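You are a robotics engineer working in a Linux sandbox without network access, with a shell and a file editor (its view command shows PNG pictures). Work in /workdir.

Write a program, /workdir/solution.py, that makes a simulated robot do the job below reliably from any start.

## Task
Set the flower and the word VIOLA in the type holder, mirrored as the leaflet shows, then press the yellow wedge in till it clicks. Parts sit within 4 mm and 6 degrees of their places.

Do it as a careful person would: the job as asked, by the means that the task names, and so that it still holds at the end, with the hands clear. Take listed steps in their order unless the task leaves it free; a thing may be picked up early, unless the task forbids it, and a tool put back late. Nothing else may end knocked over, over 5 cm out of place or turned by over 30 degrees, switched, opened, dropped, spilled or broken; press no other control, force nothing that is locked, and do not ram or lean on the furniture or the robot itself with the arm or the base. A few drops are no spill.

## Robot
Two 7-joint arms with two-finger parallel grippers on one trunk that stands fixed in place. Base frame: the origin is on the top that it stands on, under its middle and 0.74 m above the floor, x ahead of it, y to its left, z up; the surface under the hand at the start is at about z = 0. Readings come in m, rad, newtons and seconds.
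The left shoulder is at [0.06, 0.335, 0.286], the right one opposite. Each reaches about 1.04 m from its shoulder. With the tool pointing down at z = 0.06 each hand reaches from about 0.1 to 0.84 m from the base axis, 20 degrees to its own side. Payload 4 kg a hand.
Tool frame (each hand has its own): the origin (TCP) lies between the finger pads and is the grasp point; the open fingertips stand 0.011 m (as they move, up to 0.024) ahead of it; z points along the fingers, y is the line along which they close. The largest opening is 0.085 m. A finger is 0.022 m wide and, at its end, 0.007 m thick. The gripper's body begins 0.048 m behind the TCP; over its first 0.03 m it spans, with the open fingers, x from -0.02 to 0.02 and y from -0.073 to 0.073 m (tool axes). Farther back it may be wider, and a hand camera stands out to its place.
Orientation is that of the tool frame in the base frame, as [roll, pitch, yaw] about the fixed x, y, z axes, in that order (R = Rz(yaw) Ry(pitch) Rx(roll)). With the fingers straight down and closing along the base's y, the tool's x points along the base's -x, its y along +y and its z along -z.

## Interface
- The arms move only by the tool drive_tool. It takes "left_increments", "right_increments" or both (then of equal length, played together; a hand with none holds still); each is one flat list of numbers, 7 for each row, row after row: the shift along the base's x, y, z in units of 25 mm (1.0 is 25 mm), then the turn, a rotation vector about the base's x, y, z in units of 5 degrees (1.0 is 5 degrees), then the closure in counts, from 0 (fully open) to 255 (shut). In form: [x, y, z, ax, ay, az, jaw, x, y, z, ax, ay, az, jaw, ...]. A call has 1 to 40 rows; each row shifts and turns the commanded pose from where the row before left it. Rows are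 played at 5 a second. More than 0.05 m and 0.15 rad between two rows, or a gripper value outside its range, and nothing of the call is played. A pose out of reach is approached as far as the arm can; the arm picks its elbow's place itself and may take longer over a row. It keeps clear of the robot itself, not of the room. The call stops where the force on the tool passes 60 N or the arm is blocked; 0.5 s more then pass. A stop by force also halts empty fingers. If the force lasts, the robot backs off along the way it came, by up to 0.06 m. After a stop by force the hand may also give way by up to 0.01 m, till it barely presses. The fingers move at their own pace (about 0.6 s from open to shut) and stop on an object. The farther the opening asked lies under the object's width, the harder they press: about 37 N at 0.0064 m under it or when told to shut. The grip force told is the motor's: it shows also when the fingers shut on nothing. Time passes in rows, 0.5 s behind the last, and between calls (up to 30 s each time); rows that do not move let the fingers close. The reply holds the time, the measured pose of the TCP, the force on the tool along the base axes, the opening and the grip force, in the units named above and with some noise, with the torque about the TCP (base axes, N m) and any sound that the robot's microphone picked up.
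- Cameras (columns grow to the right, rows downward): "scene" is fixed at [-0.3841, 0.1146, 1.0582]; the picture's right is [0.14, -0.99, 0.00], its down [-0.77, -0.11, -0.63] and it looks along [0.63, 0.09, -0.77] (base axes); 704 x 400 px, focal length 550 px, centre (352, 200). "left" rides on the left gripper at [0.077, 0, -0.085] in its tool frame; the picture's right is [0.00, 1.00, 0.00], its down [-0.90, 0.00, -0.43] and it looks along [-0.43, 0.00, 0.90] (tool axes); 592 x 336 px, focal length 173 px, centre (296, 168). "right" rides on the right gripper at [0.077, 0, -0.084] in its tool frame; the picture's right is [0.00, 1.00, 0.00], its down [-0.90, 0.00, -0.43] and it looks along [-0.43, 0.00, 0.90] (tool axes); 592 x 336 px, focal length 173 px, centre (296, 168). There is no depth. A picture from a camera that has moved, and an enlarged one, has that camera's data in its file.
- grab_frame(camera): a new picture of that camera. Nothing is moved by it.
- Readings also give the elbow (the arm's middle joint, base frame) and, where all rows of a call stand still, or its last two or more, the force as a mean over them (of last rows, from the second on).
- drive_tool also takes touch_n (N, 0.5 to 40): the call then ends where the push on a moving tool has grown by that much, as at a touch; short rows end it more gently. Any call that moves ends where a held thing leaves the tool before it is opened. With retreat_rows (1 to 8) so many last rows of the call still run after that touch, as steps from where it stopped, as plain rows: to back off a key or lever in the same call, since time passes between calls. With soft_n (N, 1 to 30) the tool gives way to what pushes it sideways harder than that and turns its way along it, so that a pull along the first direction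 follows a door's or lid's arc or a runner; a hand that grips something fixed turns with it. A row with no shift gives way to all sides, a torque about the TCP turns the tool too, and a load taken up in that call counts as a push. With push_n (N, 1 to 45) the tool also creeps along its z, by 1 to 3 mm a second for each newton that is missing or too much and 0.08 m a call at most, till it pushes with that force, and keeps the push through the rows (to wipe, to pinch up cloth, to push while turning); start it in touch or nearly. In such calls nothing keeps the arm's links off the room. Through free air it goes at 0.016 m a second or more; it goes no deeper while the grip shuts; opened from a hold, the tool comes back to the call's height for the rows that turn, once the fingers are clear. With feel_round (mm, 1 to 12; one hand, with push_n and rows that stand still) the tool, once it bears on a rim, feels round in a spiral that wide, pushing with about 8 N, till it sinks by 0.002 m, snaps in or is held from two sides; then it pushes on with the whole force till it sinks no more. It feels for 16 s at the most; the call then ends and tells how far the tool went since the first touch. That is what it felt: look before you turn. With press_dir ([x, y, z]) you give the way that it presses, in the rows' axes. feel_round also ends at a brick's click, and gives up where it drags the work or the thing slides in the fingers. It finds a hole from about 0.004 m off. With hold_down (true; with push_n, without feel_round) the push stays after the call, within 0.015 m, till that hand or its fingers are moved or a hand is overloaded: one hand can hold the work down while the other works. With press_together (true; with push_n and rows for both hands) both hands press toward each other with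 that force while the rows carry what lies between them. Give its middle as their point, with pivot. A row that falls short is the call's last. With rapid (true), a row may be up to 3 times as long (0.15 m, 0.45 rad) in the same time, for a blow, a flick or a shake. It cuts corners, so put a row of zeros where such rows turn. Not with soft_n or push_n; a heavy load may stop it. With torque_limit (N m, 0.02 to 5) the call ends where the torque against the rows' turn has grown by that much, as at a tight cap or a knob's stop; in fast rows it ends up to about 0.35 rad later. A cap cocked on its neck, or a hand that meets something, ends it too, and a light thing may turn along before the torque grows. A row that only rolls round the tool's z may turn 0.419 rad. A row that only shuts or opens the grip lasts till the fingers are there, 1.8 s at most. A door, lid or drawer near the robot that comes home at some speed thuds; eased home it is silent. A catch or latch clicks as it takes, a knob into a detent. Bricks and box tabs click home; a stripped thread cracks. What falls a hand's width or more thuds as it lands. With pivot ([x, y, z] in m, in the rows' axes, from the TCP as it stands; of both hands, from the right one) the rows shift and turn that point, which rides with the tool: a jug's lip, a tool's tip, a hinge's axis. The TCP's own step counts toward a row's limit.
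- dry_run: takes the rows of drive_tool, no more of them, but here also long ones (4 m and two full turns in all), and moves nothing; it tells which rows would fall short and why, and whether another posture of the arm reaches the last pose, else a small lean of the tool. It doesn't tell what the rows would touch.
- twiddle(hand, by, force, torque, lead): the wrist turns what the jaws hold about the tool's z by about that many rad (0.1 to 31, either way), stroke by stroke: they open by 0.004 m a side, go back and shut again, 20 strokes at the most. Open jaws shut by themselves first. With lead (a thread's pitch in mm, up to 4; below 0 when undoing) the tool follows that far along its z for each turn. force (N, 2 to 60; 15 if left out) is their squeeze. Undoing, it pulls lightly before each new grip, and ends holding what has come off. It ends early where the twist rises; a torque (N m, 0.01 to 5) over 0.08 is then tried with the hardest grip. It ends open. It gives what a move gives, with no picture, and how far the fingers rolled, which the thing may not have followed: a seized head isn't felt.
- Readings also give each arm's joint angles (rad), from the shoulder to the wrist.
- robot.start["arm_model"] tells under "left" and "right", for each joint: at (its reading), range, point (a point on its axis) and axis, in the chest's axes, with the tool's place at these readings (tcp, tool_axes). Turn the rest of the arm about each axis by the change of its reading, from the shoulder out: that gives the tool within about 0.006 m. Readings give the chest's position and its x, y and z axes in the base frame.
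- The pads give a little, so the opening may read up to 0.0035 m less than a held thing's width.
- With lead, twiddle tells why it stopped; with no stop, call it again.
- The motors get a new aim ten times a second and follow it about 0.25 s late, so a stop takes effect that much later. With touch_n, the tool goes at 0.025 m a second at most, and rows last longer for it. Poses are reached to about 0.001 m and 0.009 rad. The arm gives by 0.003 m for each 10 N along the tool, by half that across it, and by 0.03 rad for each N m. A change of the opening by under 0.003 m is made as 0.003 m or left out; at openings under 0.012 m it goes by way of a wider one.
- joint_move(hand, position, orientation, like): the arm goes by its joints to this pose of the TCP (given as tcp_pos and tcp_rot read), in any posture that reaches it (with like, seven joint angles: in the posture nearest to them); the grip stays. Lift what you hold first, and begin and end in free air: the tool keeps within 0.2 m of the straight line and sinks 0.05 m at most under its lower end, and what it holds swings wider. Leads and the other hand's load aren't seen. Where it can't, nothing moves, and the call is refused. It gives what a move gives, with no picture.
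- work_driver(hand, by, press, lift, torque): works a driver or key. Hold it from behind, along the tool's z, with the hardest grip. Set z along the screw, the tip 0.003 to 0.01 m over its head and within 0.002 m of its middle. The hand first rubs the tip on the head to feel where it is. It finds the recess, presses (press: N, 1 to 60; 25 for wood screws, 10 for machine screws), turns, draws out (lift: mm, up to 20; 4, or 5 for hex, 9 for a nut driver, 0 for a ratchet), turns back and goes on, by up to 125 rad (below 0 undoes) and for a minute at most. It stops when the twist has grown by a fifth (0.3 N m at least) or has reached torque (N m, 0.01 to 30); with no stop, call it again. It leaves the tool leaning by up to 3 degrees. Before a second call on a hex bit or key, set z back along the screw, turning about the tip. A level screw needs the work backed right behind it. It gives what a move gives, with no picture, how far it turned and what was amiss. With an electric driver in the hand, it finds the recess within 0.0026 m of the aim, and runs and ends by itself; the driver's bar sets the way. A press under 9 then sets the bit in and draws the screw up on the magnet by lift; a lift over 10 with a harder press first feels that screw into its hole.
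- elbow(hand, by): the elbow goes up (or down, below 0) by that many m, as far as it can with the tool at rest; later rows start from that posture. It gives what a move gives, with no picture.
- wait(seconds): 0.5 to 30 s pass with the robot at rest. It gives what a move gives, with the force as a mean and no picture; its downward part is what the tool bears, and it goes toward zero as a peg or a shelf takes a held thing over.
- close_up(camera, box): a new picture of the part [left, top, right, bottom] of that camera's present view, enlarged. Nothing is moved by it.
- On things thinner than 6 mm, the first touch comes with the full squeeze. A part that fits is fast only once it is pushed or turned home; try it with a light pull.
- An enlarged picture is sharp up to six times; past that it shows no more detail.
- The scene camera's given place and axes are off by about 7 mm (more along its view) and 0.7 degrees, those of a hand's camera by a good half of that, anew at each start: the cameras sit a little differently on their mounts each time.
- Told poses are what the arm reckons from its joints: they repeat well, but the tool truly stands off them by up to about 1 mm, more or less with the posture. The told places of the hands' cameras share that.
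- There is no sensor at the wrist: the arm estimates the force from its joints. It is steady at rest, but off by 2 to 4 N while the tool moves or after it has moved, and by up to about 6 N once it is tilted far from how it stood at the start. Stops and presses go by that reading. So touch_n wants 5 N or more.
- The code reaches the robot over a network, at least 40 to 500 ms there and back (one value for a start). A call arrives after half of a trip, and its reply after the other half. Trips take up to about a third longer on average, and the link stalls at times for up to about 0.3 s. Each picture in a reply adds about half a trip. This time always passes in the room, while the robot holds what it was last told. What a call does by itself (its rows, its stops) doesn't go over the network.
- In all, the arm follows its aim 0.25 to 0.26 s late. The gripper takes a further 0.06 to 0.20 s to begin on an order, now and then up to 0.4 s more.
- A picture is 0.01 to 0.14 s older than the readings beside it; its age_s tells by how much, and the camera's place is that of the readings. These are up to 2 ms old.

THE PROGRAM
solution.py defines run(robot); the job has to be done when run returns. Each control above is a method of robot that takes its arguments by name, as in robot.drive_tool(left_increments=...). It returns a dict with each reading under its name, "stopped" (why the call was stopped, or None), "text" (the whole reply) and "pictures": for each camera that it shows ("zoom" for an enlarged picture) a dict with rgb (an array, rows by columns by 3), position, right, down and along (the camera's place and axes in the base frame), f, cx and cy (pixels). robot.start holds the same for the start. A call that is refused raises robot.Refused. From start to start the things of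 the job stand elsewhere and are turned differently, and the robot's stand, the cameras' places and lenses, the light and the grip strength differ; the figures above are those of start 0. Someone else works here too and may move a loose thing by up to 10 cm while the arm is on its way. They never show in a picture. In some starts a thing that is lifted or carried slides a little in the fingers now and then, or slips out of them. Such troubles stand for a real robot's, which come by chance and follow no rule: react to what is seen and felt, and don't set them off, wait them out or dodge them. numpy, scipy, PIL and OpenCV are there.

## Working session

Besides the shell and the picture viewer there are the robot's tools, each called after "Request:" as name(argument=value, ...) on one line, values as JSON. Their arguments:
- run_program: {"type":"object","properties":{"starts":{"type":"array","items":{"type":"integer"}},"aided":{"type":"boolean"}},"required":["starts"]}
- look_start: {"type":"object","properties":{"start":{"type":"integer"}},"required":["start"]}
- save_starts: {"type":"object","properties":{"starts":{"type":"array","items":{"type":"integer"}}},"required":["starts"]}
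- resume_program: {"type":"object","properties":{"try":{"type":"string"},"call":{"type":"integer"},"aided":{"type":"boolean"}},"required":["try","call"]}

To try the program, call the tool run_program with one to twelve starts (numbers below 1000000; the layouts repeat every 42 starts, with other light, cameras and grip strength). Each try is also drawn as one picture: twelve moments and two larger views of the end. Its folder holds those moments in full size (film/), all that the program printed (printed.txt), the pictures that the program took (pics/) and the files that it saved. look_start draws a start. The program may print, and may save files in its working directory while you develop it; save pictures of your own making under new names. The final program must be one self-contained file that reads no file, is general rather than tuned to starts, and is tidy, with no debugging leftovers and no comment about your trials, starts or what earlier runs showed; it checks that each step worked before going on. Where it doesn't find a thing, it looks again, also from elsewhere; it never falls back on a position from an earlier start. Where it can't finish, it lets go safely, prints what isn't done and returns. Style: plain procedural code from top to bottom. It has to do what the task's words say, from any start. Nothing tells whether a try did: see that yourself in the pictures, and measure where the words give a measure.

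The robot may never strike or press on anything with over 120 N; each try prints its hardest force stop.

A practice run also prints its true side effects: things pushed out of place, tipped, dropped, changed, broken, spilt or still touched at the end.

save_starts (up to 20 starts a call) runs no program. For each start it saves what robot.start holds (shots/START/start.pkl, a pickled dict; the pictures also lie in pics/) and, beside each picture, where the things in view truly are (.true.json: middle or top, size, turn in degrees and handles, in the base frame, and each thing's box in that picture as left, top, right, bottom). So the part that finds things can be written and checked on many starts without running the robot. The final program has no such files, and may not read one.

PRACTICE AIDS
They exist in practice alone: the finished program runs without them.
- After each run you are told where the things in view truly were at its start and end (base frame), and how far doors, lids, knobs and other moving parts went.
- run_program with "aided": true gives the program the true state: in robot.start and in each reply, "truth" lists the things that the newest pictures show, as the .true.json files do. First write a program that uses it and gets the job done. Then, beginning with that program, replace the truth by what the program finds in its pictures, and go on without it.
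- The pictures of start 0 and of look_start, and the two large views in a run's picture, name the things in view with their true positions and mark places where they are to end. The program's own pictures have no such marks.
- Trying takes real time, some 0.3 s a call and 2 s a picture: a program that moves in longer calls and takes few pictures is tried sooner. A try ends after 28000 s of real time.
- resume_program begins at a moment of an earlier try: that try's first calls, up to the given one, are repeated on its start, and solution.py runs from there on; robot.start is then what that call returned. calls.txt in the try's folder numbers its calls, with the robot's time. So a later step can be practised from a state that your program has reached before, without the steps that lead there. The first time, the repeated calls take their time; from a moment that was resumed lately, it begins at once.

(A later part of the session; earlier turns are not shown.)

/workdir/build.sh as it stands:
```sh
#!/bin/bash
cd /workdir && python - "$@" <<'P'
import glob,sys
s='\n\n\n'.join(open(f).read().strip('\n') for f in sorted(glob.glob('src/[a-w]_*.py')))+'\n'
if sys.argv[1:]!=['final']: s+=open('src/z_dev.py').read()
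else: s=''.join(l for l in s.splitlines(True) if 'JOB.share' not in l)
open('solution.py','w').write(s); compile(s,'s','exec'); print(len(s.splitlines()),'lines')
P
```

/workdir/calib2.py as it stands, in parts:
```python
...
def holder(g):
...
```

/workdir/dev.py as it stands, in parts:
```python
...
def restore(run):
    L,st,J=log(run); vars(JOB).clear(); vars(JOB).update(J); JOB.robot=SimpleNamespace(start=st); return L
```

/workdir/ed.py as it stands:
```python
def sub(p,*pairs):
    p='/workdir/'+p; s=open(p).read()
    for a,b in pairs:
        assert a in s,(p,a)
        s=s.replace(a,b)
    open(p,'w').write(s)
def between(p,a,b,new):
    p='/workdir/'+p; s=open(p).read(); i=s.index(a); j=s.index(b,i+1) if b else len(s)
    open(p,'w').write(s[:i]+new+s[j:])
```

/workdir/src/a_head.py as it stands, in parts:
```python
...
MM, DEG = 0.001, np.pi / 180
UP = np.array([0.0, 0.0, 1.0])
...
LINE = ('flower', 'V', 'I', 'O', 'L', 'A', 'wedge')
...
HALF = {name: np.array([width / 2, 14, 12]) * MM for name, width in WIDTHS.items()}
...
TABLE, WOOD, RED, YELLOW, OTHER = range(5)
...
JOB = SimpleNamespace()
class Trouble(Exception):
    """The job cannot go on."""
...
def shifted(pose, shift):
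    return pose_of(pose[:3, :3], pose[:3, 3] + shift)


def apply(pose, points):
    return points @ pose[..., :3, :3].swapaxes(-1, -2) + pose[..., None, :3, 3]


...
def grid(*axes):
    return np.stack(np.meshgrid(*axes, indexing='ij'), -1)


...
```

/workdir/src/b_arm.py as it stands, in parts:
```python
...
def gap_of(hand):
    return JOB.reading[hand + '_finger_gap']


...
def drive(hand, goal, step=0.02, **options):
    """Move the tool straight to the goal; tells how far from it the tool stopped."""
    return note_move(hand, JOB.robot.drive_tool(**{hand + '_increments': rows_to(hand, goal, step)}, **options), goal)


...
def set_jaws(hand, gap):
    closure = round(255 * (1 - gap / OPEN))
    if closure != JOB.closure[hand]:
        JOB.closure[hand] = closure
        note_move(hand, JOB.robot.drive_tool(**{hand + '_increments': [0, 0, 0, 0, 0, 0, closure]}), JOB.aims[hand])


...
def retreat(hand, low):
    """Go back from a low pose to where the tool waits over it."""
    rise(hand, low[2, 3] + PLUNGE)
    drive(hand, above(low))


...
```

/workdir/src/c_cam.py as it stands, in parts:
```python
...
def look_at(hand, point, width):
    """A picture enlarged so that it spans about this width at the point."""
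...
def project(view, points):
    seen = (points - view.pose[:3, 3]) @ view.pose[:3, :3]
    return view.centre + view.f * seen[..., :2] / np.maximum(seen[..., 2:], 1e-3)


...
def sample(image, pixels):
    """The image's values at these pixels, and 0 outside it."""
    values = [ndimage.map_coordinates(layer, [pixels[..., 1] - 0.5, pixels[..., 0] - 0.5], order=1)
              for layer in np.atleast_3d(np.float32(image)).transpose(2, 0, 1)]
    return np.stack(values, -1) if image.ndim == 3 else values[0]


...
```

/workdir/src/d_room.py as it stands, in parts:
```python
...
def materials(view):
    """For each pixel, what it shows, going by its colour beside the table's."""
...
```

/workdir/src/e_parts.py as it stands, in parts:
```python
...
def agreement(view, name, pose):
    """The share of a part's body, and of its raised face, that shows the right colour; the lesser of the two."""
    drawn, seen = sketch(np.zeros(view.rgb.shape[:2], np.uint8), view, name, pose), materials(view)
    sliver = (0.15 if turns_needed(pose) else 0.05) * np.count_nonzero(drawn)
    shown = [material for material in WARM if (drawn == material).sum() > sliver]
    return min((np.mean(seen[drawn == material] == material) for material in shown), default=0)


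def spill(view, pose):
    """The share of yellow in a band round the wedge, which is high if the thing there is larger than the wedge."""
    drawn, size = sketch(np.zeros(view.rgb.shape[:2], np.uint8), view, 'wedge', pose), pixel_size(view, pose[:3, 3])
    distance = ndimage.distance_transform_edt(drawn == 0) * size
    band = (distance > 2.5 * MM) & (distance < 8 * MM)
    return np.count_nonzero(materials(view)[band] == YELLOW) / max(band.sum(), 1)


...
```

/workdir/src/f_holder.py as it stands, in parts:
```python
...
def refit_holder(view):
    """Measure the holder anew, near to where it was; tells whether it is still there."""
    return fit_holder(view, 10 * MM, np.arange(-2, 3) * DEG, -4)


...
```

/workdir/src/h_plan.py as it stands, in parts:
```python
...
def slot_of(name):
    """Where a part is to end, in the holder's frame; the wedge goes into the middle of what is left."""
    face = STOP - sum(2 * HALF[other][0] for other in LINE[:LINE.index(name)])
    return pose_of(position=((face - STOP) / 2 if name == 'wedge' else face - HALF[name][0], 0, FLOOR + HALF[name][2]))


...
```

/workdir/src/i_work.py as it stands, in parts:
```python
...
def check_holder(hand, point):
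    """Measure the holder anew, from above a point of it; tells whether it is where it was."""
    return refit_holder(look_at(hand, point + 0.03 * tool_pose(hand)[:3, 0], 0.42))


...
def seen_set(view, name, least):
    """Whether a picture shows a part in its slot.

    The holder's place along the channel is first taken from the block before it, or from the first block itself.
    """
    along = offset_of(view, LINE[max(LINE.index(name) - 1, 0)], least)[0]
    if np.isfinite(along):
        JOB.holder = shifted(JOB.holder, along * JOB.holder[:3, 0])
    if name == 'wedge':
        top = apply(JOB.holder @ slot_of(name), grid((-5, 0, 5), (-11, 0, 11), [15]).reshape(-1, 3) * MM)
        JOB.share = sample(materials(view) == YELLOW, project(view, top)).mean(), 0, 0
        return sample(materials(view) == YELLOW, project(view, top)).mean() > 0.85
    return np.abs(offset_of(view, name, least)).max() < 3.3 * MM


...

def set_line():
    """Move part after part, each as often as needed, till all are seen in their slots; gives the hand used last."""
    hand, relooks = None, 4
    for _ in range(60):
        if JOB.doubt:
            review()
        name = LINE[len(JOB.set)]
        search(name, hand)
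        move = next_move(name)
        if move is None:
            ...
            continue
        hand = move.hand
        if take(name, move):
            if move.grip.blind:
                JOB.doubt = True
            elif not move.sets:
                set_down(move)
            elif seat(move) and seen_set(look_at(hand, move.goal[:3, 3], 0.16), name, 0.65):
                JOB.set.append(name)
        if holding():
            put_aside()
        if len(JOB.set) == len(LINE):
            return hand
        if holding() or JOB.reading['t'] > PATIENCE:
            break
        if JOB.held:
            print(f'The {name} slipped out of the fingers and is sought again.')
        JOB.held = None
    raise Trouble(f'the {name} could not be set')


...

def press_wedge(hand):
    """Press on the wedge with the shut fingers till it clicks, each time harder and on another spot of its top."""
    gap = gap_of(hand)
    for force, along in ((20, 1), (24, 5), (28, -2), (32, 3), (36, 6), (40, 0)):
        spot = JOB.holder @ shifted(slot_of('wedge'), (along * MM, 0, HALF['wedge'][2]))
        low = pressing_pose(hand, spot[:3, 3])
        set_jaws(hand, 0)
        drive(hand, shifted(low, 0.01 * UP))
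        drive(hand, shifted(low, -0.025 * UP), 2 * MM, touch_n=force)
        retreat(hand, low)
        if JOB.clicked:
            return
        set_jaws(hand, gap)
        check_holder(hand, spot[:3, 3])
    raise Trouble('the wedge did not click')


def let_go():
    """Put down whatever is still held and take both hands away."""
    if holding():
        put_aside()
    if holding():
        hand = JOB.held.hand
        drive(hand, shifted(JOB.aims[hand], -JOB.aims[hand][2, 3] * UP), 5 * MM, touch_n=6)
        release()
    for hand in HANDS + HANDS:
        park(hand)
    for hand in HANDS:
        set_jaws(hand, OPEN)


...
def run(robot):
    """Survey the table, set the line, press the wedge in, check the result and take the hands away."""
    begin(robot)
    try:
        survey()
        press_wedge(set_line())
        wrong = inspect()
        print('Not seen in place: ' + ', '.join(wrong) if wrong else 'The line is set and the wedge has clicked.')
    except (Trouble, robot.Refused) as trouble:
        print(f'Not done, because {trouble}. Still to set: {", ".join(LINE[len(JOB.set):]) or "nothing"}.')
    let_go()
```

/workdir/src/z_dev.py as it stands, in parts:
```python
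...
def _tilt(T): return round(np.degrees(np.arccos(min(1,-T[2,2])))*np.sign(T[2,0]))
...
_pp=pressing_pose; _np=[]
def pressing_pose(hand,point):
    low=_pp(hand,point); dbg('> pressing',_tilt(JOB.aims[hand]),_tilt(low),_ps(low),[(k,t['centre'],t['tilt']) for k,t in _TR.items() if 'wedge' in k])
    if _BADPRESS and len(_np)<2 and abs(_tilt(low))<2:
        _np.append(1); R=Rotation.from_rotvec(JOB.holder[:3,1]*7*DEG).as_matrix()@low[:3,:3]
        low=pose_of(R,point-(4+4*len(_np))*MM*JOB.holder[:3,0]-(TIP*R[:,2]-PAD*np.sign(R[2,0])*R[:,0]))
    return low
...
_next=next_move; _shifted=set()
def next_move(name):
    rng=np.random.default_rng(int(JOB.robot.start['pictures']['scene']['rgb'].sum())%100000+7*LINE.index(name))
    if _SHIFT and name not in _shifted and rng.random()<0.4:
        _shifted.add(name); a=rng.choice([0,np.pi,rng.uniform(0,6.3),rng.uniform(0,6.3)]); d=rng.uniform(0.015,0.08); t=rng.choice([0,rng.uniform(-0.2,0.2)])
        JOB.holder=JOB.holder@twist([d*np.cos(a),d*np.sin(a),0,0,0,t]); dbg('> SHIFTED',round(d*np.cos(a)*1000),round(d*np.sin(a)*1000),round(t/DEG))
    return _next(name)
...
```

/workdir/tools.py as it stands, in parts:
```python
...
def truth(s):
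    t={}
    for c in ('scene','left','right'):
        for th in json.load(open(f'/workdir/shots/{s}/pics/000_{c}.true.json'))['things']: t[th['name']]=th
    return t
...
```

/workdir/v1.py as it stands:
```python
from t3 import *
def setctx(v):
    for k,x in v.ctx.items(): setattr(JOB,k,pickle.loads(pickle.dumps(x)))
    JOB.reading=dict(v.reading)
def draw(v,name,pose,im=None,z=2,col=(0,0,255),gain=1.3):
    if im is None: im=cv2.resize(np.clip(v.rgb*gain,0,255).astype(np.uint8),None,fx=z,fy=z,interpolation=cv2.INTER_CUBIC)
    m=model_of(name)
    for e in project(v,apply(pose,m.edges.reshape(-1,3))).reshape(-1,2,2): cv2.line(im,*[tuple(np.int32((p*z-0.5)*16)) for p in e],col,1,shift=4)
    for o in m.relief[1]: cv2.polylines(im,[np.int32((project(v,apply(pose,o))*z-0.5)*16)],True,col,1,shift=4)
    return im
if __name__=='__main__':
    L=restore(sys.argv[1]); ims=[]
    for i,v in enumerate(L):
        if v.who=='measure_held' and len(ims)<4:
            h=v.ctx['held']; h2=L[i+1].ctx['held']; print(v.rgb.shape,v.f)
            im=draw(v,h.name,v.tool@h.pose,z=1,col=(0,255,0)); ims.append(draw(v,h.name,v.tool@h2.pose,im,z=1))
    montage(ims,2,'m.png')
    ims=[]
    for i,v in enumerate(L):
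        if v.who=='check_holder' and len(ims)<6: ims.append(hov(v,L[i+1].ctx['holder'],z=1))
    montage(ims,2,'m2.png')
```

Request:
run_program(starts=[2029,134,135,136,137,138], aided=true)

```text
start 2029: the program ran to its end; ended at 408 s after 269 calls; force stops 0; side effects: none; picture: runs/053_start2029/film.png
truly, at the start (base frame, m): type holder middle [0.188, 0.08, 0.014], turned -90.0 degrees; flower block middle [0.257, 0.054, 0.013], turned 15.0 degrees; letter v block middle [0.336, 0.23, 0.013], turned 173.0 degrees; letter i block middle [0.108, 0.014, 0.013], turned 176.0 degrees; letter o block middle [0.219, 0.246, 0.013], turned 80.0 degrees; letter l block middle [0.369, -0.05, 0.013], turned 4.0 degrees; letter a block middle [0.263, -0.106, 0.013], turned 10.0 degrees; yellow wedge middle [0.208, 0.359, 0.008], turned 0.0 degrees; leaflet middle [0.544, -0.004, 0.133], turned -104.0 degrees; letter f block middle [0.178, -0.13, 0.013], turned -96.0 degrees; letter t block middle [0.178, 0.29, 0.013], turned -86.0 degrees
truly, at the end (base frame, m): type holder middle [0.188, 0.08, 0.014], turned -90.0 degrees; flower block middle [0.188, 0.024, 0.029], turned -90.0 degrees; letter v block middle [0.188, 0.045, 0.029], turned -90.0 degrees; letter i block middle [0.188, 0.062, 0.029], turned 90.0 degrees; letter o block middle [0.188, 0.079, 0.029], turned 90.0 degrees; letter l block middle [0.188, 0.099, 0.029], turned -90.0 degrees; letter a block middle [0.188, 0.118, 0.029], turned -90.0 degrees; yellow wedge middle [0.188, 0.139, 0.039], turned -90.0 degrees
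Not done, because the wedge did not click. Still to set: nothing.

start 134: the program ran to its end; ended at 501 s after 264 calls; force stops 0; side effects: none; picture: runs/053_start134/film.png
truly, at the start (base frame, m): type holder middle [0.275, -0.108, 0.014], turned 137.0 degrees; flower block middle [0.243, 0.113, 0.013], turned -128.0 degrees; letter v block middle [0.042, -0.075, 0.013], turned 117.0 degrees; letter o block middle [0.256, 0.176, 0.013], turned 24.0 degrees; letter l block middle [0.245, -0.296, 0.013], turned 70.0 degrees; letter a block middle [0.224, 0.051, 0.013], turned 118.0 degrees; yellow wedge middle [0.142, 0.071, 0.008], turned 122.0 degrees; leaflet middle [0.539, -0.152, 0.133], turned -94.0 degrees; letter t block middle [0.178, 0.14, 0.013], turned -86.0 degrees
truly, at the end (base frame, m): type holder middle [0.275, -0.108, 0.014], turned 137.0 degrees; flower block middle [0.234, -0.07, 0.029], turned 137.0 degrees; letter v block middle [0.25, -0.084, 0.029], turned 137.0 degrees; letter i block middle [0.262, -0.095, 0.029], turned -43.0 degrees; letter o block middle [0.275, -0.107, 0.029], turned -43.0 degrees; letter l block middle [0.289, -0.121, 0.029], turned 137.0 degrees; letter a block middle [0.304, -0.134, 0.029], turned 137.0 degrees; yellow wedge middle [0.319, -0.148, 0.031], turned 137.0 degrees
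The O slipped out of the fingers and is sought again.
The wedge slipped out of the fingers and is sought again.
The line is set and the wedge has clicked.

start 135: the program ran to its end; ended at 433 s after 285 calls; force stops 0; side effects: none; picture: runs/053_start135/film.png
truly, at the start (base frame, m): type holder middle [0.184, -0.004, 0.014], turned -78.0 degrees; flower block middle [0.385, 0.264, 0.013], turned 57.0 degrees; letter v block middle [0.022, 0.091, 0.013], turned 117.0 degrees; letter i block middle [0.268, -0.159, 0.013], turned -36.0 degrees; letter o block middle [0.082, -0.043, 0.013], turned -65.0 degrees; letter l block middle [0.317, -0.173, 0.013], turned -84.0 degrees; letter a block middle [0.012, -0.121, 0.013], turned 179.0 degrees; yellow wedge middle [0.045, 0.177, 0.008], turned 152.0 degrees; leaflet middle [0.547, -0.023, 0.133], turned -92.0 degrees; letter t block middle [0.178, 0.24, 0.013], turned -86.0 degrees; letter f block middle [0.178, -0.18, 0.013], turned -96.0 degrees
truly, at the end (base frame, m): type holder middle [0.184, -0.004, 0.014], turned -78.0 degrees; flower block middle [0.196, -0.059, 0.029], turned -78.0 degrees; letter v block middle [0.191, -0.038, 0.029], turned -79.0 degrees; letter i block middle [0.188, -0.021, 0.029], turned -79.0 degrees; letter o block middle [0.184, -0.004, 0.029], turned -79.0 degrees; letter l block middle [0.179, 0.02, 0.035], turned -79.0 degrees; letter a block middle [0.173, 0.051, 0.045], turned -76.0 degrees; yellow wedge middle [0.174, 0.047, 0.024], turned 108.0 degrees
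Not done, because the wedge did not click. Still to set: nothing.

start 136: the program ran to its end; ended at 370 s after 230 calls; force stops 0; side effects: none; picture: runs/053_start136/film.png
truly, at the start (base frame, m): type holder middle [0.088, 0.138, 0.014], turned -10.0 degrees; flower block middle [0.28, 0.266, 0.013], turned -37.0 degrees; letter v block middle [0.111, 0.241, 0.013], turned 21.0 degrees; letter i block middle [0.185, -0.143, 0.013], turned 152.0 degrees; letter o block middle [0.237, -0.035, 0.013], turned -134.0 degrees; letter l block middle [0.388, 0.227, 0.013], turned 149.0 degrees; letter a block middle [0.242, 0.05, 0.013], turned -146.0 degrees; yellow wedge middle [0.239, 0.185, 0.008], turned 13.0 degrees; leaflet middle [0.574, 0.071, 0.133], turned -79.0 degrees; letter f block middle [0.228, -0.13, 0.013], turned -96.0 degrees; letter t block middle [0.228, 0.29, 0.013], turned -86.0 degrees
truly, at the end (base frame, m): type holder middle [0.088, 0.138, 0.014], turned -10.0 degrees; flower block middle [0.143, 0.127, 0.029], turned -10.0 degrees; letter v block middle [0.122, 0.132, 0.029], turned -10.0 degrees; letter i block middle [0.106, 0.135, 0.029], turned 170.0 degrees; letter o block middle [0.088, 0.138, 0.029], turned 170.0 degrees; letter l block middle [0.069, 0.141, 0.029], turned -10.0 degrees; letter a block middle [0.05, 0.145, 0.029], turned -10.0 degrees; yellow wedge middle [0.03, 0.149, 0.031], turned -11.0 degrees
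The line is set and the wedge has clicked.

start 137: the program ran to its end; ended at 465 s after 290 calls; force stops 0; side effects: none; picture: runs/053_start137/film.png
truly, at the start (base frame, m): type holder middle [0.188, 0.18, 0.014], turned -90.0 degrees; flower block middle [0.27, 0.185, 0.013], turned 126.0 degrees; letter v block middle [0.161, 0.443, 0.013], turned -169.0 degrees; letter i block middle [0.319, 0.217, 0.013], turned -116.0 degrees; letter o block middle [0.327, 0.15, 0.013], turned 158.0 degrees; letter l block middle [0.286, -0.025, 0.013], turned 77.0 degrees; letter a block middle [0.109, 0.025, 0.013], turned -159.0 degrees; yellow wedge middle [0.088, 0.147, 0.008], turned -152.0 degrees; leaflet middle [0.519, 0.062, 0.133], turned -79.0 degrees; letter f block middle [0.178, -0.03, 0.013], turned -96.0 degrees; letter t block middle [0.178, 0.39, 0.013], turned -86.0 degrees
truly, at the end (base frame, m): type holder middle [0.188, 0.18, 0.014], turned -90.0 degrees; flower block middle [0.188, 0.124, 0.029], turned -90.0 degrees; letter v block middle [0.188, 0.145, 0.029], turned -90.0 degrees; letter i block middle [0.188, 0.162, 0.029], turned -90.0 degrees; letter o block middle [0.188, 0.179, 0.029], turned 90.0 degrees; letter l block middle [0.188, 0.199, 0.029], turned -90.0 degrees; letter a block middle [0.189, 0.219, 0.029], turned -90.0 degrees; yellow wedge middle [0.188, 0.242, 0.031], turned -90.0 degrees
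Not done, because the wedge did not click. Still to set: nothing.

start 138: the program ran to its end; ended at 394 s after 252 calls; force stops 0; side effects: none; picture: runs/053_start138/film.png
truly, at the start (base frame, m): type holder middle [0.207, 0.153, 0.014], turned -94.0 degrees; flower block middle [0.131, 0.147, 0.013], turned 30.0 degrees; letter v block middle [0.211, -0.007, 0.013], turned -1.0 degrees; letter i block middle [0.037, 0.148, 0.013], turned -95.0 degrees; letter o block middle [0.271, -0.028, 0.013], turned -164.0 degrees; letter l block middle [0.064, 0.227, 0.013], turned 90.0 degrees; letter a block middle [0.118, -0.038, 0.013], turned 25.0 degrees; yellow wedge middle [0.311, 0.094, 0.008], turned -106.0 degrees; leaflet middle [0.536, 0.114, 0.133], turned -73.0 degrees; letter f block middle [0.178, -0.08, 0.013], turned -96.0 degrees
truly, at the end (base frame, m): type holder middle [0.206, 0.15, 0.014], turned -94.0 degrees; flower block middle [0.202, 0.097, 0.029], turned -94.0 degrees; letter v block middle [0.204, 0.12, 0.029], turned -94.0 degrees; letter i block middle [0.206, 0.139, 0.029], turned -95.0 degrees; letter o block middle [0.207, 0.159, 0.029], turned -95.0 degrees; letter l block middle [0.209, 0.185, 0.029], turned -93.0 degrees; letter a block middle [0.207, 0.164, 0.053], turned -95.0 degrees; yellow wedge middle [0.211, 0.216, 0.035], turned -93.0 degrees
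Not done, because the wedge did not click. Still to set: nothing.
```

```bash
cd /workdir && for d in runs/053_*; do echo $d; sed -n '/> press_wedge/,/> inspect/p' $d/out.txt | grep -E "pressing|snap|touch_n|fit_holder|TEXT" | cut -c1-150; done
```

```text
runs/053_start134
 446.6 > pressing 0 0 (316.0 -144.4 69.5|180.0 0.0 137.0) [('yellow wedge', [0.319, -0.148, 0.032], 0)]
 454.3 drive ('l', 'z45.7', 'err', [2.6, -2.4, 26.5], 'F', [-1.4, -0.2, 2.4], 'gap', 0.0, 'STOP', {'touch_n': 20}) 
 458.6 fit_holder (np.True_, [0.67, 45.79], '(274.7 -105.8 0.0|-0.0 0.0 137.2)', 'TE(-0.3 2.2|0.2) z14.0') 
 458.6 > pressing -7 0 (313.7 -142.0 69.5|180.0 0.0 137.0) [('yellow wedge', [0.319, -0.148, 0.032], 0)]
 466.6 drive ('l', 'z45.7', 'err', [2.9, -3.0, 24.1], 'F', [-0.4, -0.4, -0.9], 'gap', 0.0, 'STOP', {'touch_n': 24}) 
 470.9 fit_holder (np.True_, [0.63, 45.29], '(275.2 -105.9 0.0|-0.0 0.0 137.2)', 'TE(0.2 2.1|0.2) z14.0') 
 470.9 > pressing -7 0 (319.3 -146.9 69.5|180.0 0.0 137.0) [('yellow wedge', [0.319, -0.148, 0.032], 0)]
 475.1    TEXT drive_tool ['heard: snap']
 479.0 drive ('l', 'z44.5', 'err', [-0.0, -0.3, 25.3], 'F', [-1.4, 0.4, 0.8], 'gap', 0.0, 'STOP', {'touch_n': 28}) 
runs/053_start135
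 368.2 > pressing 0 0 (173.1 52.7 69.5|180.0 0.0 101.7) [('yellow wedge', [0.172, 0.053, 0.032], 0)]
 374.0 drive ('r', 'z45.7', 'err', [-0.5, 5.1, 23.3], 'F', [0.6, -0.5, -2.6], 'gap', 0.0, 'STOP', {'touch_n': 20}) 
 377.3 fit_holder (np.True_, [0.66, 41.97], '(185.5 -3.3 0.0|0.0 0.0 -78.8)', 'TE(1.5 0.7|-0.8) z14.0') 
 377.3 > pressing 7 0 (175.1 48.9 69.5|180.0 0.0 101.7) [('yellow wedge', [0.172, 0.056, 0.031], 37)]
 384.3 drive ('r', 'z45.7', 'err', [0.3, 1.8, 6.3], 'F', [0.6, 4.4, 9.7], 'gap', 0.0, '', {'touch_n': 24}) 
 387.6 fit_holder (np.True_, [0.6, 17.13], '(185.3 -3.2 0.0|0.0 0.0 -78.7)', 'TE(1.3 0.8|-0.7) z14.0') 
 387.6 > pressing 7 0 (173.5 55.9 69.5|180.0 0.0 101.7) [('yellow wedge', [0.174, 0.046, 0.027], 64)]
 394.1 drive ('r', 'z44.5', 'err', [-0.3, 0.7, 20.0], 'F', [-1.4, 1.6, -0.5], 'gap', 0.0, 'STOP', {'touch_n': 28}) 
 397.4 fit_holder (np.True_, [0.7, 21.07], '(185.0 -3.6 0.0|0.0 0.0 -79.0)', 'TE(1.0 0.4|-1.0) z14.0') 
 397.4 > pressing 0 0 (174.4 50.7 69.5|180.0 0.0 101.7) [('yellow wedge', [0.174, 0.046, 0.027], 64)]
 404.4 drive ('r', 'z44.5', 'err', [-0.3, 2.7, 11.5], 'F', [-3.5, 0.1, 26.5], 'gap', 0.0, '', {'touch_n': 32}) 
 407.9 fit_holder (np.True_, [0.68, 16.21], '(184.8 -3.2 0.0|0.0 0.0 -79.0)', 'TE(0.8 0.8|-1.0) z14.0') 
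 407.9 > pressing 0 0 (174.8 48.1 69.5|180.0 0.0 101.7) [('yellow wedge', [0.174, 0.047, 0.024], 90)]
 413.3 drive ('r', 'z44.5', 'err', [-0.1, 1.7, 38.0], 'F', [-1.3, 1.3, 4.9], 'gap', 0.0, 'STOP', {'touch_n': 36}) 
 416.6 fit_holder (np.True_, [0.66, 16.05], '(184.6 -3.0 0.0|0.0 0.0 -79.2)', 'TE(0.6 1.0|-1.2) z14.0') 
 416.6 > pressing 0 0 (173.7 54.2 69.5|180.0 0.0 101.7) [('yellow wedge', [0.174, 0.047, 0.024], 90)]
 422.4 drive ('r', 'z44.5', 'err', [0.0, -0.5, 38.0], 'F', [-0.8, -2.2, 4.3], 'gap', 0.0, 'STOP', {'touch_n': 40}) 
 425.6 fit_holder (np.True_, [0.68, 13.12], '(184.9 -3.4 0.0|0.0 0.0 -79.3)', 'TE(0.9 0.6|-1.3) z14.0') 
runs/053_start136
 340.0 > pressing 0 0 (30.9 147.9 69.5|180.0 0.0 169.5) [('yellow wedge', [0.03, 0.148, 0.032], 0)]
 346.4 drive ('r', 'z45.7', 'err', [-2.6, 1.7, 24.6], 'F', [0.8, -1.9, -0.6], 'gap', 0.0, 'STOP', {'touch_n': 20}) 
 349.9 fit_holder (np.True_, [0.71, 45.72], '(88.1 138.0 0.0|0.0 -0.0 -10.2)', 'TE(0.1 -0.0|-0.2) z14.0') 
 349.9 > pressing 7 0 (35.7 147.4 69.5|180.0 0.0 169.5) [('yellow wedge', [0.03, 0.149, 0.032], 0)]
 353.3    TEXT drive_tool ['heard: snap']
 356.7 drive ('r', 'z45.7', 'err', [-0.1, 0.4, 25.7], 'F', [0.0, -1.6, 2.3], 'gap', 0.0, 'STOP', {'touch_n': 24}) 
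runs/053_start137
 389.2 > pressing -1 0 (188.7 235.9 69.5|-180.0 0.0 -90.3) [('yellow wedge', [0.188, 0.239, 0.032], 0)]
 395.3 drive ('r', 'z45.7', 'err', [0.8, 3.2, 24.6], 'F', [1.3, 1.8, 1.1], 'gap', 0.0, 'STOP', {'touch_n': 20}) 
 398.8 fit_holder (np.True_, [0.55, 35.96], '(188.6 179.6 0.0|0.0 0.0 -89.9)', 'TE(0.6 -0.4|0.1) z14.0') 
 398.8 > pressing -7 0 (188.6 232.9 69.5|-180.0 0.0 -90.3) [('yellow wedge', [0.188, 0.239, 0.032], 0)]
 406.0 drive ('r', 'z45.7', 'err', [-0.0, 10.0, 18.1], 'F', [0.5, 2.7, 1.8], 'gap', 0.0, 'STOP', {'touch_n': 24}) 
 409.6 fit_holder (np.True_, [0.54, 37.45], '(188.5 181.6 0.0|0.0 0.0 -89.9)', 'TE(0.5 1.6|0.1) z14.0') 
 409.6 > pressing -7 0 (188.4 241.8 69.5|-180.0 0.0 -90.3) [('yellow wedge', [0.188, 0.242, 0.031], 37)]
 416.7 drive ('r', 'z44.5', 'err', [1.1, 4.9, 26.7], 'F', [1.0, 2.0, 3.6], 'gap', 0.0, 'STOP', {'touch_n': 28}) 
 420.1 fit_holder (np.True_, [0.5, 44.48], '(188.8 181.5 0.0|0.0 0.0 -90.1)', 'TE(0.8 1.5|-0.1) z14.0') 
 420.1 > pressing 0 0 (188.9 236.7 69.5|-180.0 0.0 -90.3) [('yellow wedge', [0.188, 0.242, 0.031], 37)]
 427.5 drive ('r', 'z44.5', 'err', [-0.1, 5.8, 26.5], 'F', [-0.3, 1.6, 5.2], 'gap', 0.0, 'STOP', {'touch_n': 32}) 
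 430.9 fit_holder (np.True_, [0.49, 44.65], '(188.7 180.1 0.0|0.0 0.0 -90.2)', 'TE(0.7 0.1|-0.2) z14.0') 
 430.9 > pressing 0 0 (188.9 232.4 69.5|-180.0 0.0 -90.3) [('yellow wedge', [0.188, 0.242, 0.031], 37)]
 438.2 drive ('r', 'z44.5', 'err', [0.4, 0.4, 24.5], 'F', [1.3, 0.1, 0.9], 'gap', 0.0, 'STOP', {'touch_n': 36}) 
 441.7 fit_holder (np.True_, [0.57, 41.74], '(189.2 181.8 0.0|0.0 0.0 -90.2)', 'TE(1.2 1.8|-0.2) z14.0') 
 441.7 > pressing 0 0 (189.4 240.0 69.5|-180.0 0.0 -90.3) [('yellow wedge', [0.188, 0.242, 0.031], 37)]
 449.0 drive ('r', 'z44.5', 'err', [0.8, 4.0, 25.0], 'F', [-1.8, -5.7, 36.9], 'gap', 0.0, '', {'touch_n': 40}) 
 452.7 fit_holder (np.True_, [0.55, 44.55], '(188.9 181.3 0.0|0.0 0.0 -90.1)', 'TE(0.9 1.3|-0.1) z14.0') 
runs/053_start138
 322.6 > pressing 0 0 (210.4 211.2 69.5|180.0 0.0 86.0) [('yellow wedge', [0.211, 0.212, 0.032], 0)]
 329.1 drive ('r', 'z45.7', 'err', [-0.2, 8.4, 18.1], 'F', [0.4, 1.8, 0.2], 'gap', 0.0, 'STOP', {'touch_n': 20}) 
 332.5 fit_holder (np.True_, [0.75, 40.35], '(206.8 153.8 0.0|0.0 -0.0 -94.4)', 'TE(-0.2 0.8|-0.4) z14.0') 
 332.5 > pressing 7 0 (210.9 206.9 69.5|180.0 0.0 86.0) [('yellow wedge', [0.211, 0.214, 0.031], 37)]
 339.8 drive ('r', 'z45.7', 'err', [1.1, 9.4, 13.5], 'F', [0.1, 11.3, 14.3], 'gap', 0.0, '', {'touch_n': 24}) 
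 343.6 fit_holder (np.False_, [0.58, -20.15], '(206.8 153.8 0.0|0.0 -0.0 -94.4)', 'TE(0.8 3.8|-0.4) z14.0') 
 343.6 > pressing 7 0 (211.4 213.9 69.5|180.0 0.0 86.0) [('yellow wedge', [0.209, 0.21, 0.034], 51)]
 350.7 drive ('r', 'z44.5', 'err', [1.1, 0.1, 22.2], 'F', [0.5, 1.2, 0.8], 'gap', 0.0, 'STOP', {'touch_n': 28}) 
 354.1 fit_holder (np.False_, [0.51, -20.13], '(206.8 153.8 0.0|0.0 -0.0 -94.4)', 'TE(0.8 3.8|-0.4) z14.0') 
 354.1 > pressing 0 0 (211.1 208.9 69.5|180.0 0.0 86.0) [('yellow wedge', [0.211, 0.216, 0.035], 84)]
 361.2 drive ('r', 'z44.5', 'err', [-1.2, 1.5, 22.5], 'F', [0.5, 1.8, 2.4], 'gap', 0.0, 'STOP', {'touch_n': 32}) 
 364.7 fit_holder (np.False_, [0.49, -21.42], '(206.8 153.8 0.0|0.0 -0.0 -94.4)', 'TE(0.8 3.8|-0.4) z14.0') 
 364.7 > pressing 0 0 (210.8 205.9 69.5|180.0 0.0 86.0) [('yellow wedge', [0.211, 0.216, 0.035], 84)]
 372.2 drive ('r', 'z44.5', 'err', [-0.1, 0.7, 22.4], 'F', [-0.6, 1.5, 1.4], 'gap', 0.0, 'STOP', {'touch_n': 36}) 
 375.7 fit_holder (np.False_, [0.49, -21.7], '(206.8 153.8 0.0|0.0 -0.0 -94.4)', 'TE(0.8 3.8|-0.4) z14.0') 
 375.7 > pressing 0 0 (211.3 211.9 69.5|180.0 0.0 86.0) [('yellow wedge', [0.211, 0.216, 0.035], 82)]
 383.3 drive ('r', 'z44.5', 'err', [0.2, -0.3, 22.3], 'F', [-0.4, 2.0, 1.9], 'gap', 0.0, 'STOP', {'touch_n': 40}) 
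 386.7 fit_holder (np.False_, [0.53, -20.34], '(206.8 153.8 0.0|0.0 -0.0 -94.4)', 'TE(0.8 3.8|-0.4) z14.0') 
runs/053_start2029
 341.2 > pressing 7 0 (188.1 137.5 69.5|180.0 0.0 90.5) [('yellow wedge', [0.188, 0.137, 0.032], 0)]
 348.3 drive ('r', 'z45.7', 'err', [0.6, 0.5, 5.9], 'F', [0.3, 0.3, 10.8], 'gap', 0.0, '', {'touch_n': 20}) 
 352.1 fit_holder (np.True_, [0.73, 31.95], '(188.8 80.7 0.0|0.0 -0.0 -89.7)', 'TE(0.8 0.7|0.3) z14.0') 
 352.1 > pressing 7 0 (188.5 133.9 69.5|180.0 0.0 90.5) [('yellow wedge', [0.188, 0.143, 0.041], 9)]
 358.1 drive ('r', 'z45.7', 'err', [-0.1, 12.9, 35.0], 'F', [0.8, -0.2, 1.1], 'gap', 0.0, 'STOP', {'touch_n': 24}) 
 361.7 fit_holder (np.True_, [0.73, 23.73], '(188.8 80.6 0.0|0.0 -0.0 -89.8)', 'TE(0.8 0.6|0.2) z14.0') 
 361.7 > pressing 7 0 (188.5 140.9 69.5|-180.0 0.0 90.5) [('yellow wedge', [0.188, 0.141, 0.04], 20)]
 367.6 drive ('r', 'z44.5', 'err', [0.2, 8.6, 35.9], 'F', [-1.0, -1.7, 1.2], 'gap', 0.0, 'STOP', {'touch_n': 28}) 
 371.1 fit_holder (np.True_, [0.71, 25.09], '(188.9 80.5 0.0|0.0 0.0 -90.0)', 'TE(0.9 0.5|0.0) z14.0') 
 371.1 > pressing 0 0 (188.8 135.7 69.5|-180.0 0.0 90.5) [('yellow wedge', [0.188, 0.14, 0.04], 23)]
 377.3 drive ('r', 'z44.5', 'err', [-0.5, 8.7, 35.7], 'F', [-0.6, 0.3, -0.9], 'gap', 0.0, 'STOP', {'touch_n': 32}) 
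 380.8 fit_holder (np.True_, [0.73, 29.88], '(188.8 80.6 0.0|0.0 0.0 -90.0)', 'TE(0.8 0.6|0.0) z14.0') 
 380.8 > pressing 0 0 (188.7 132.9 69.5|-180.0 0.0 90.5) [('yellow wedge', [0.188, 0.139, 0.039], 27)]
 387.6 drive ('r', 'z44.5', 'err', [0.1, 10.9, 35.8], 'F', [0.4, -1.7, -1.1], 'gap', 0.0, 'STOP', {'touch_n': 36}) 
 391.1 fit_holder (np.True_, [0.69, 32.42], '(188.8 80.5 0.0|0.0 0.0 -89.9)', 'TE(0.8 0.5|0.1) z14.0') 
 391.1 > pressing 0 0 (188.7 138.7 69.5|-180.0 0.0 90.5) [('yellow wedge', [0.188, 0.139, 0.039], 28)]
 397.2 drive ('r', 'z44.5', 'err', [0.1, -0.6, 35.0], 'F', [0.0, -2.4, 2.2], 'gap', 0.0, 'STOP', {'touch_n': 40}) 
 400.8 fit_holder (np.True_, [0.72, 29.7], '(188.9 80.5 0.0|0.0 0.0 -90.0)', 'TE(0.9 0.5|-0.0) z14.0') 
```

```bash
cd /workdir && cat > t62.py <<'P'
from v1 import *
from multiprocessing import Pool
import warnings; warnings.simplefilter('ignore')
def one(run):
    try: L=restore(run)
    except Exception: return []
    out=[]
    for i,v in enumerate(L):
        w=v.truth.get('yellow wedge'); c=getattr(v,'ctx',None)
        if not w or not c or c['holder'] is None or c['held'] is not None: continue
        if v.who=='set_line' and len(c['set'])==6 or v.who in('check_holder','inspect') and len(c['set'])==7:
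            setctx(v)
            if v.who!='set_line':
                if not refit_holder(v): continue
            else: JOB.set=list(LINE[:6])
            old=seen_set(v,'wedge',0.65 if v.who!='inspect' else 0.4); slot=JOB.holder@slot_of('wedge')
            out.append((run,v.name,v.who,w.get('tilt'),w['centre'][2],bool(old),round(float(agreement(v,'wedge',slot)),2),round(spill(v,slot),3)))
    return out
if __name__=='__main__':
    runs=[os.path.basename(d) for p in ('026','028','030','032','033','040','041','052','053') for d in sorted(glob.glob(f'runs/{p}_*'))]
    A=sum(Pool(3).map(one,runs),[]); pickle.dump(A,open('tmp/t62.pkl','wb'))
    for who in ('set_line','check_holder','inspect'):
        G=np.array([a[6:] for a in A if a[2]==who and a[3]<3 and a[4]<0.0335 and a[5]]); print(who,len(G),'agree',np.percentile(G[:,0],[0,5,50]),'spill',np.percentile(G[:,1],[50,90,95,100]))
    for a in A:
        if not(a[3]<3 and a[4]<0.0335 and a[5]): print(a)
P
python t62.py
```

```text
set_line 73 agree [0.68  0.814 1.   ] spill [0.007  0.019  0.0218 0.034 ]
check_holder 4 agree [0.81  0.81  0.815] spill [0.0575  0.0751  0.07555 0.076  ]
inspect 70 agree [0.7   0.789 0.99 ] spill [0.001  0.0112 0.0192 0.037 ]
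('053_start135', '54r', 'check_holder', 37, 0.031, False, 0.8, np.float64(0.252))
('053_start135', '55r', 'check_holder', 64, 0.027, False, 0.63, np.float64(0.041))
('053_start135', '56r', 'check_holder', 64, 0.027, False, 0.74, np.float64(0.032))
('053_start135', '57r', 'check_holder', 90, 0.024, False, 0.24, np.float64(0.0))
('053_start135', '58r', 'check_holder', 90, 0.024, False, 0.13, np.float64(0.0))
('053_start135', '59r', 'check_holder', 90, 0.024, False, 0.06, np.float64(0.016))
('053_start137', '53r', 'check_holder', 37, 0.031, True, 0.81, np.float64(0.254))
('053_start137', '54r', 'check_holder', 37, 0.031, True, 0.83, np.float64(0.254))
('053_start137', '55r', 'check_holder', 37, 0.031, True, 0.87, np.float64(0.201))
('053_start137', '56r', 'check_holder', 37, 0.031, True, 0.81, np.float64(0.291))
('053_start137', '57r', 'check_holder', 36, 0.031, True, 0.82, np.float64(0.248))
('053_start138', '47r', 'check_holder', 37, 0.031, True, 0.88, np.float64(0.261))
('053_start2029', '51r', 'check_holder', 9, 0.041, True, 1.0, np.float64(0.131))
('053_start2029', '52r', 'check_holder', 20, 0.04, True, 1.0, np.float64(0.252))
('053_start2029', '53r', 'check_holder', 23, 0.04, True, 1.0, np.float64(0.26))
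('053_start2029', '54r', 'check_holder', 27, 0.039, True, 1.0, np.float64(0.296))
('053_start2029', '55r', 'check_holder', 28, 0.039, True, 1.0, np.float64(0.308))
('053_start2029', '56r', 'check_holder', 29, 0.039, True, 1.0, np.float64(0.299))
```

```bash
cd /workdir && python - <<'P'
from ed import sub
s=open('src/i_work.py').read()
block=s[s.index('def pressing_pose(hand'):s.index('def let_go():')]
pose=block[:block.index('def press_wedge')]
press='''def press_wedge(hand):
    """Press on the wedge with the shut fingers, harder each time, for as long as it is seen to stand in its slot.

    Tells whether it clicked. The spots pressed lie towards the line, which keeps the wedge from tipping.
    """
    gap = gap_of(hand)
    for force, along in ((20, 1), (26, 4), (32, 2), (40, 5)):
        spot = apply(JOB.holder @ slot_of('wedge'), np.array([along * MM, 0, HALF['wedge'][2]]))[0]
        low = pressing_pose(hand, spot)
        set_jaws(hand, 0)
        drive(hand, shifted(low, 0.01 * UP))
        drive(hand, shifted(low, -0.025 * UP), 2 * MM, touch_n=force)
        retreat(hand, low)
        set_jaws(hand, gap)
        if JOB.clicked:
            return True
        if not (check_holder(hand, spot) and seen_set(look_at(hand, spot, 0.16), 'wedge', 0.65)):
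            JOB.doubt = True
            return False
    raise Trouble('the wedge did not click')


'''
s=s.replace(block,'').replace('def next_move(name):',pose+press+'def next_move(name):')
open('src/i_work.py','w').write(s)
sub('src/i_work.py',
("""        top = apply(JOB.holder @ slot_of(name), grid((-5, 0, 5), (-11, 0, 11), [15]).reshape(-1, 3) * MM)
        JOB.share = sample(materials(view) == YELLOW, project(view, top)).mean(), 0, 0
        return sample(materials(view) == YELLOW, project(view, top)).mean() > 0.85
""","""        slot = JOB.holder @ slot_of(name)
        top = apply(slot, grid((-5, 0, 5), (-11, 0, 11), [15]).reshape(-1, 3) * MM)
        JOB.share = sample(materials(view) == YELLOW, project(view, top)).mean(), spill(view, slot), 0
        return sample(materials(view) == YELLOW, project(view, top)).mean() > 0.85 and spill(view, slot) < 0.1
"""),
('''till all are seen in their slots; gives the hand used last."""''','''till all are seen in their slots and the wedge has clicked."""'''),
("""                JOB.set.append(name)
""","""                if name != 'wedge' or press_wedge(hand):
                    JOB.set.append(name)
"""),
("""            return hand
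""","""            return
"""),
("        press_wedge(set_line())\n","        set_line()\n"))
sub('src/z_dev.py',("if _BADPRESS and len(_np)<2 and abs(_tilt(low))<2:","if _BADPRESS and len(_np)<1 and abs(_tilt(low))<2:"),("point-(4+4*len(_np))*MM*JOB.holder[:3,0]","point-9*MM*JOB.holder[:3,0]"))
P
./build.sh; awk 'length>120' src/[a-w]*.py
```

```text
1655 lines
```

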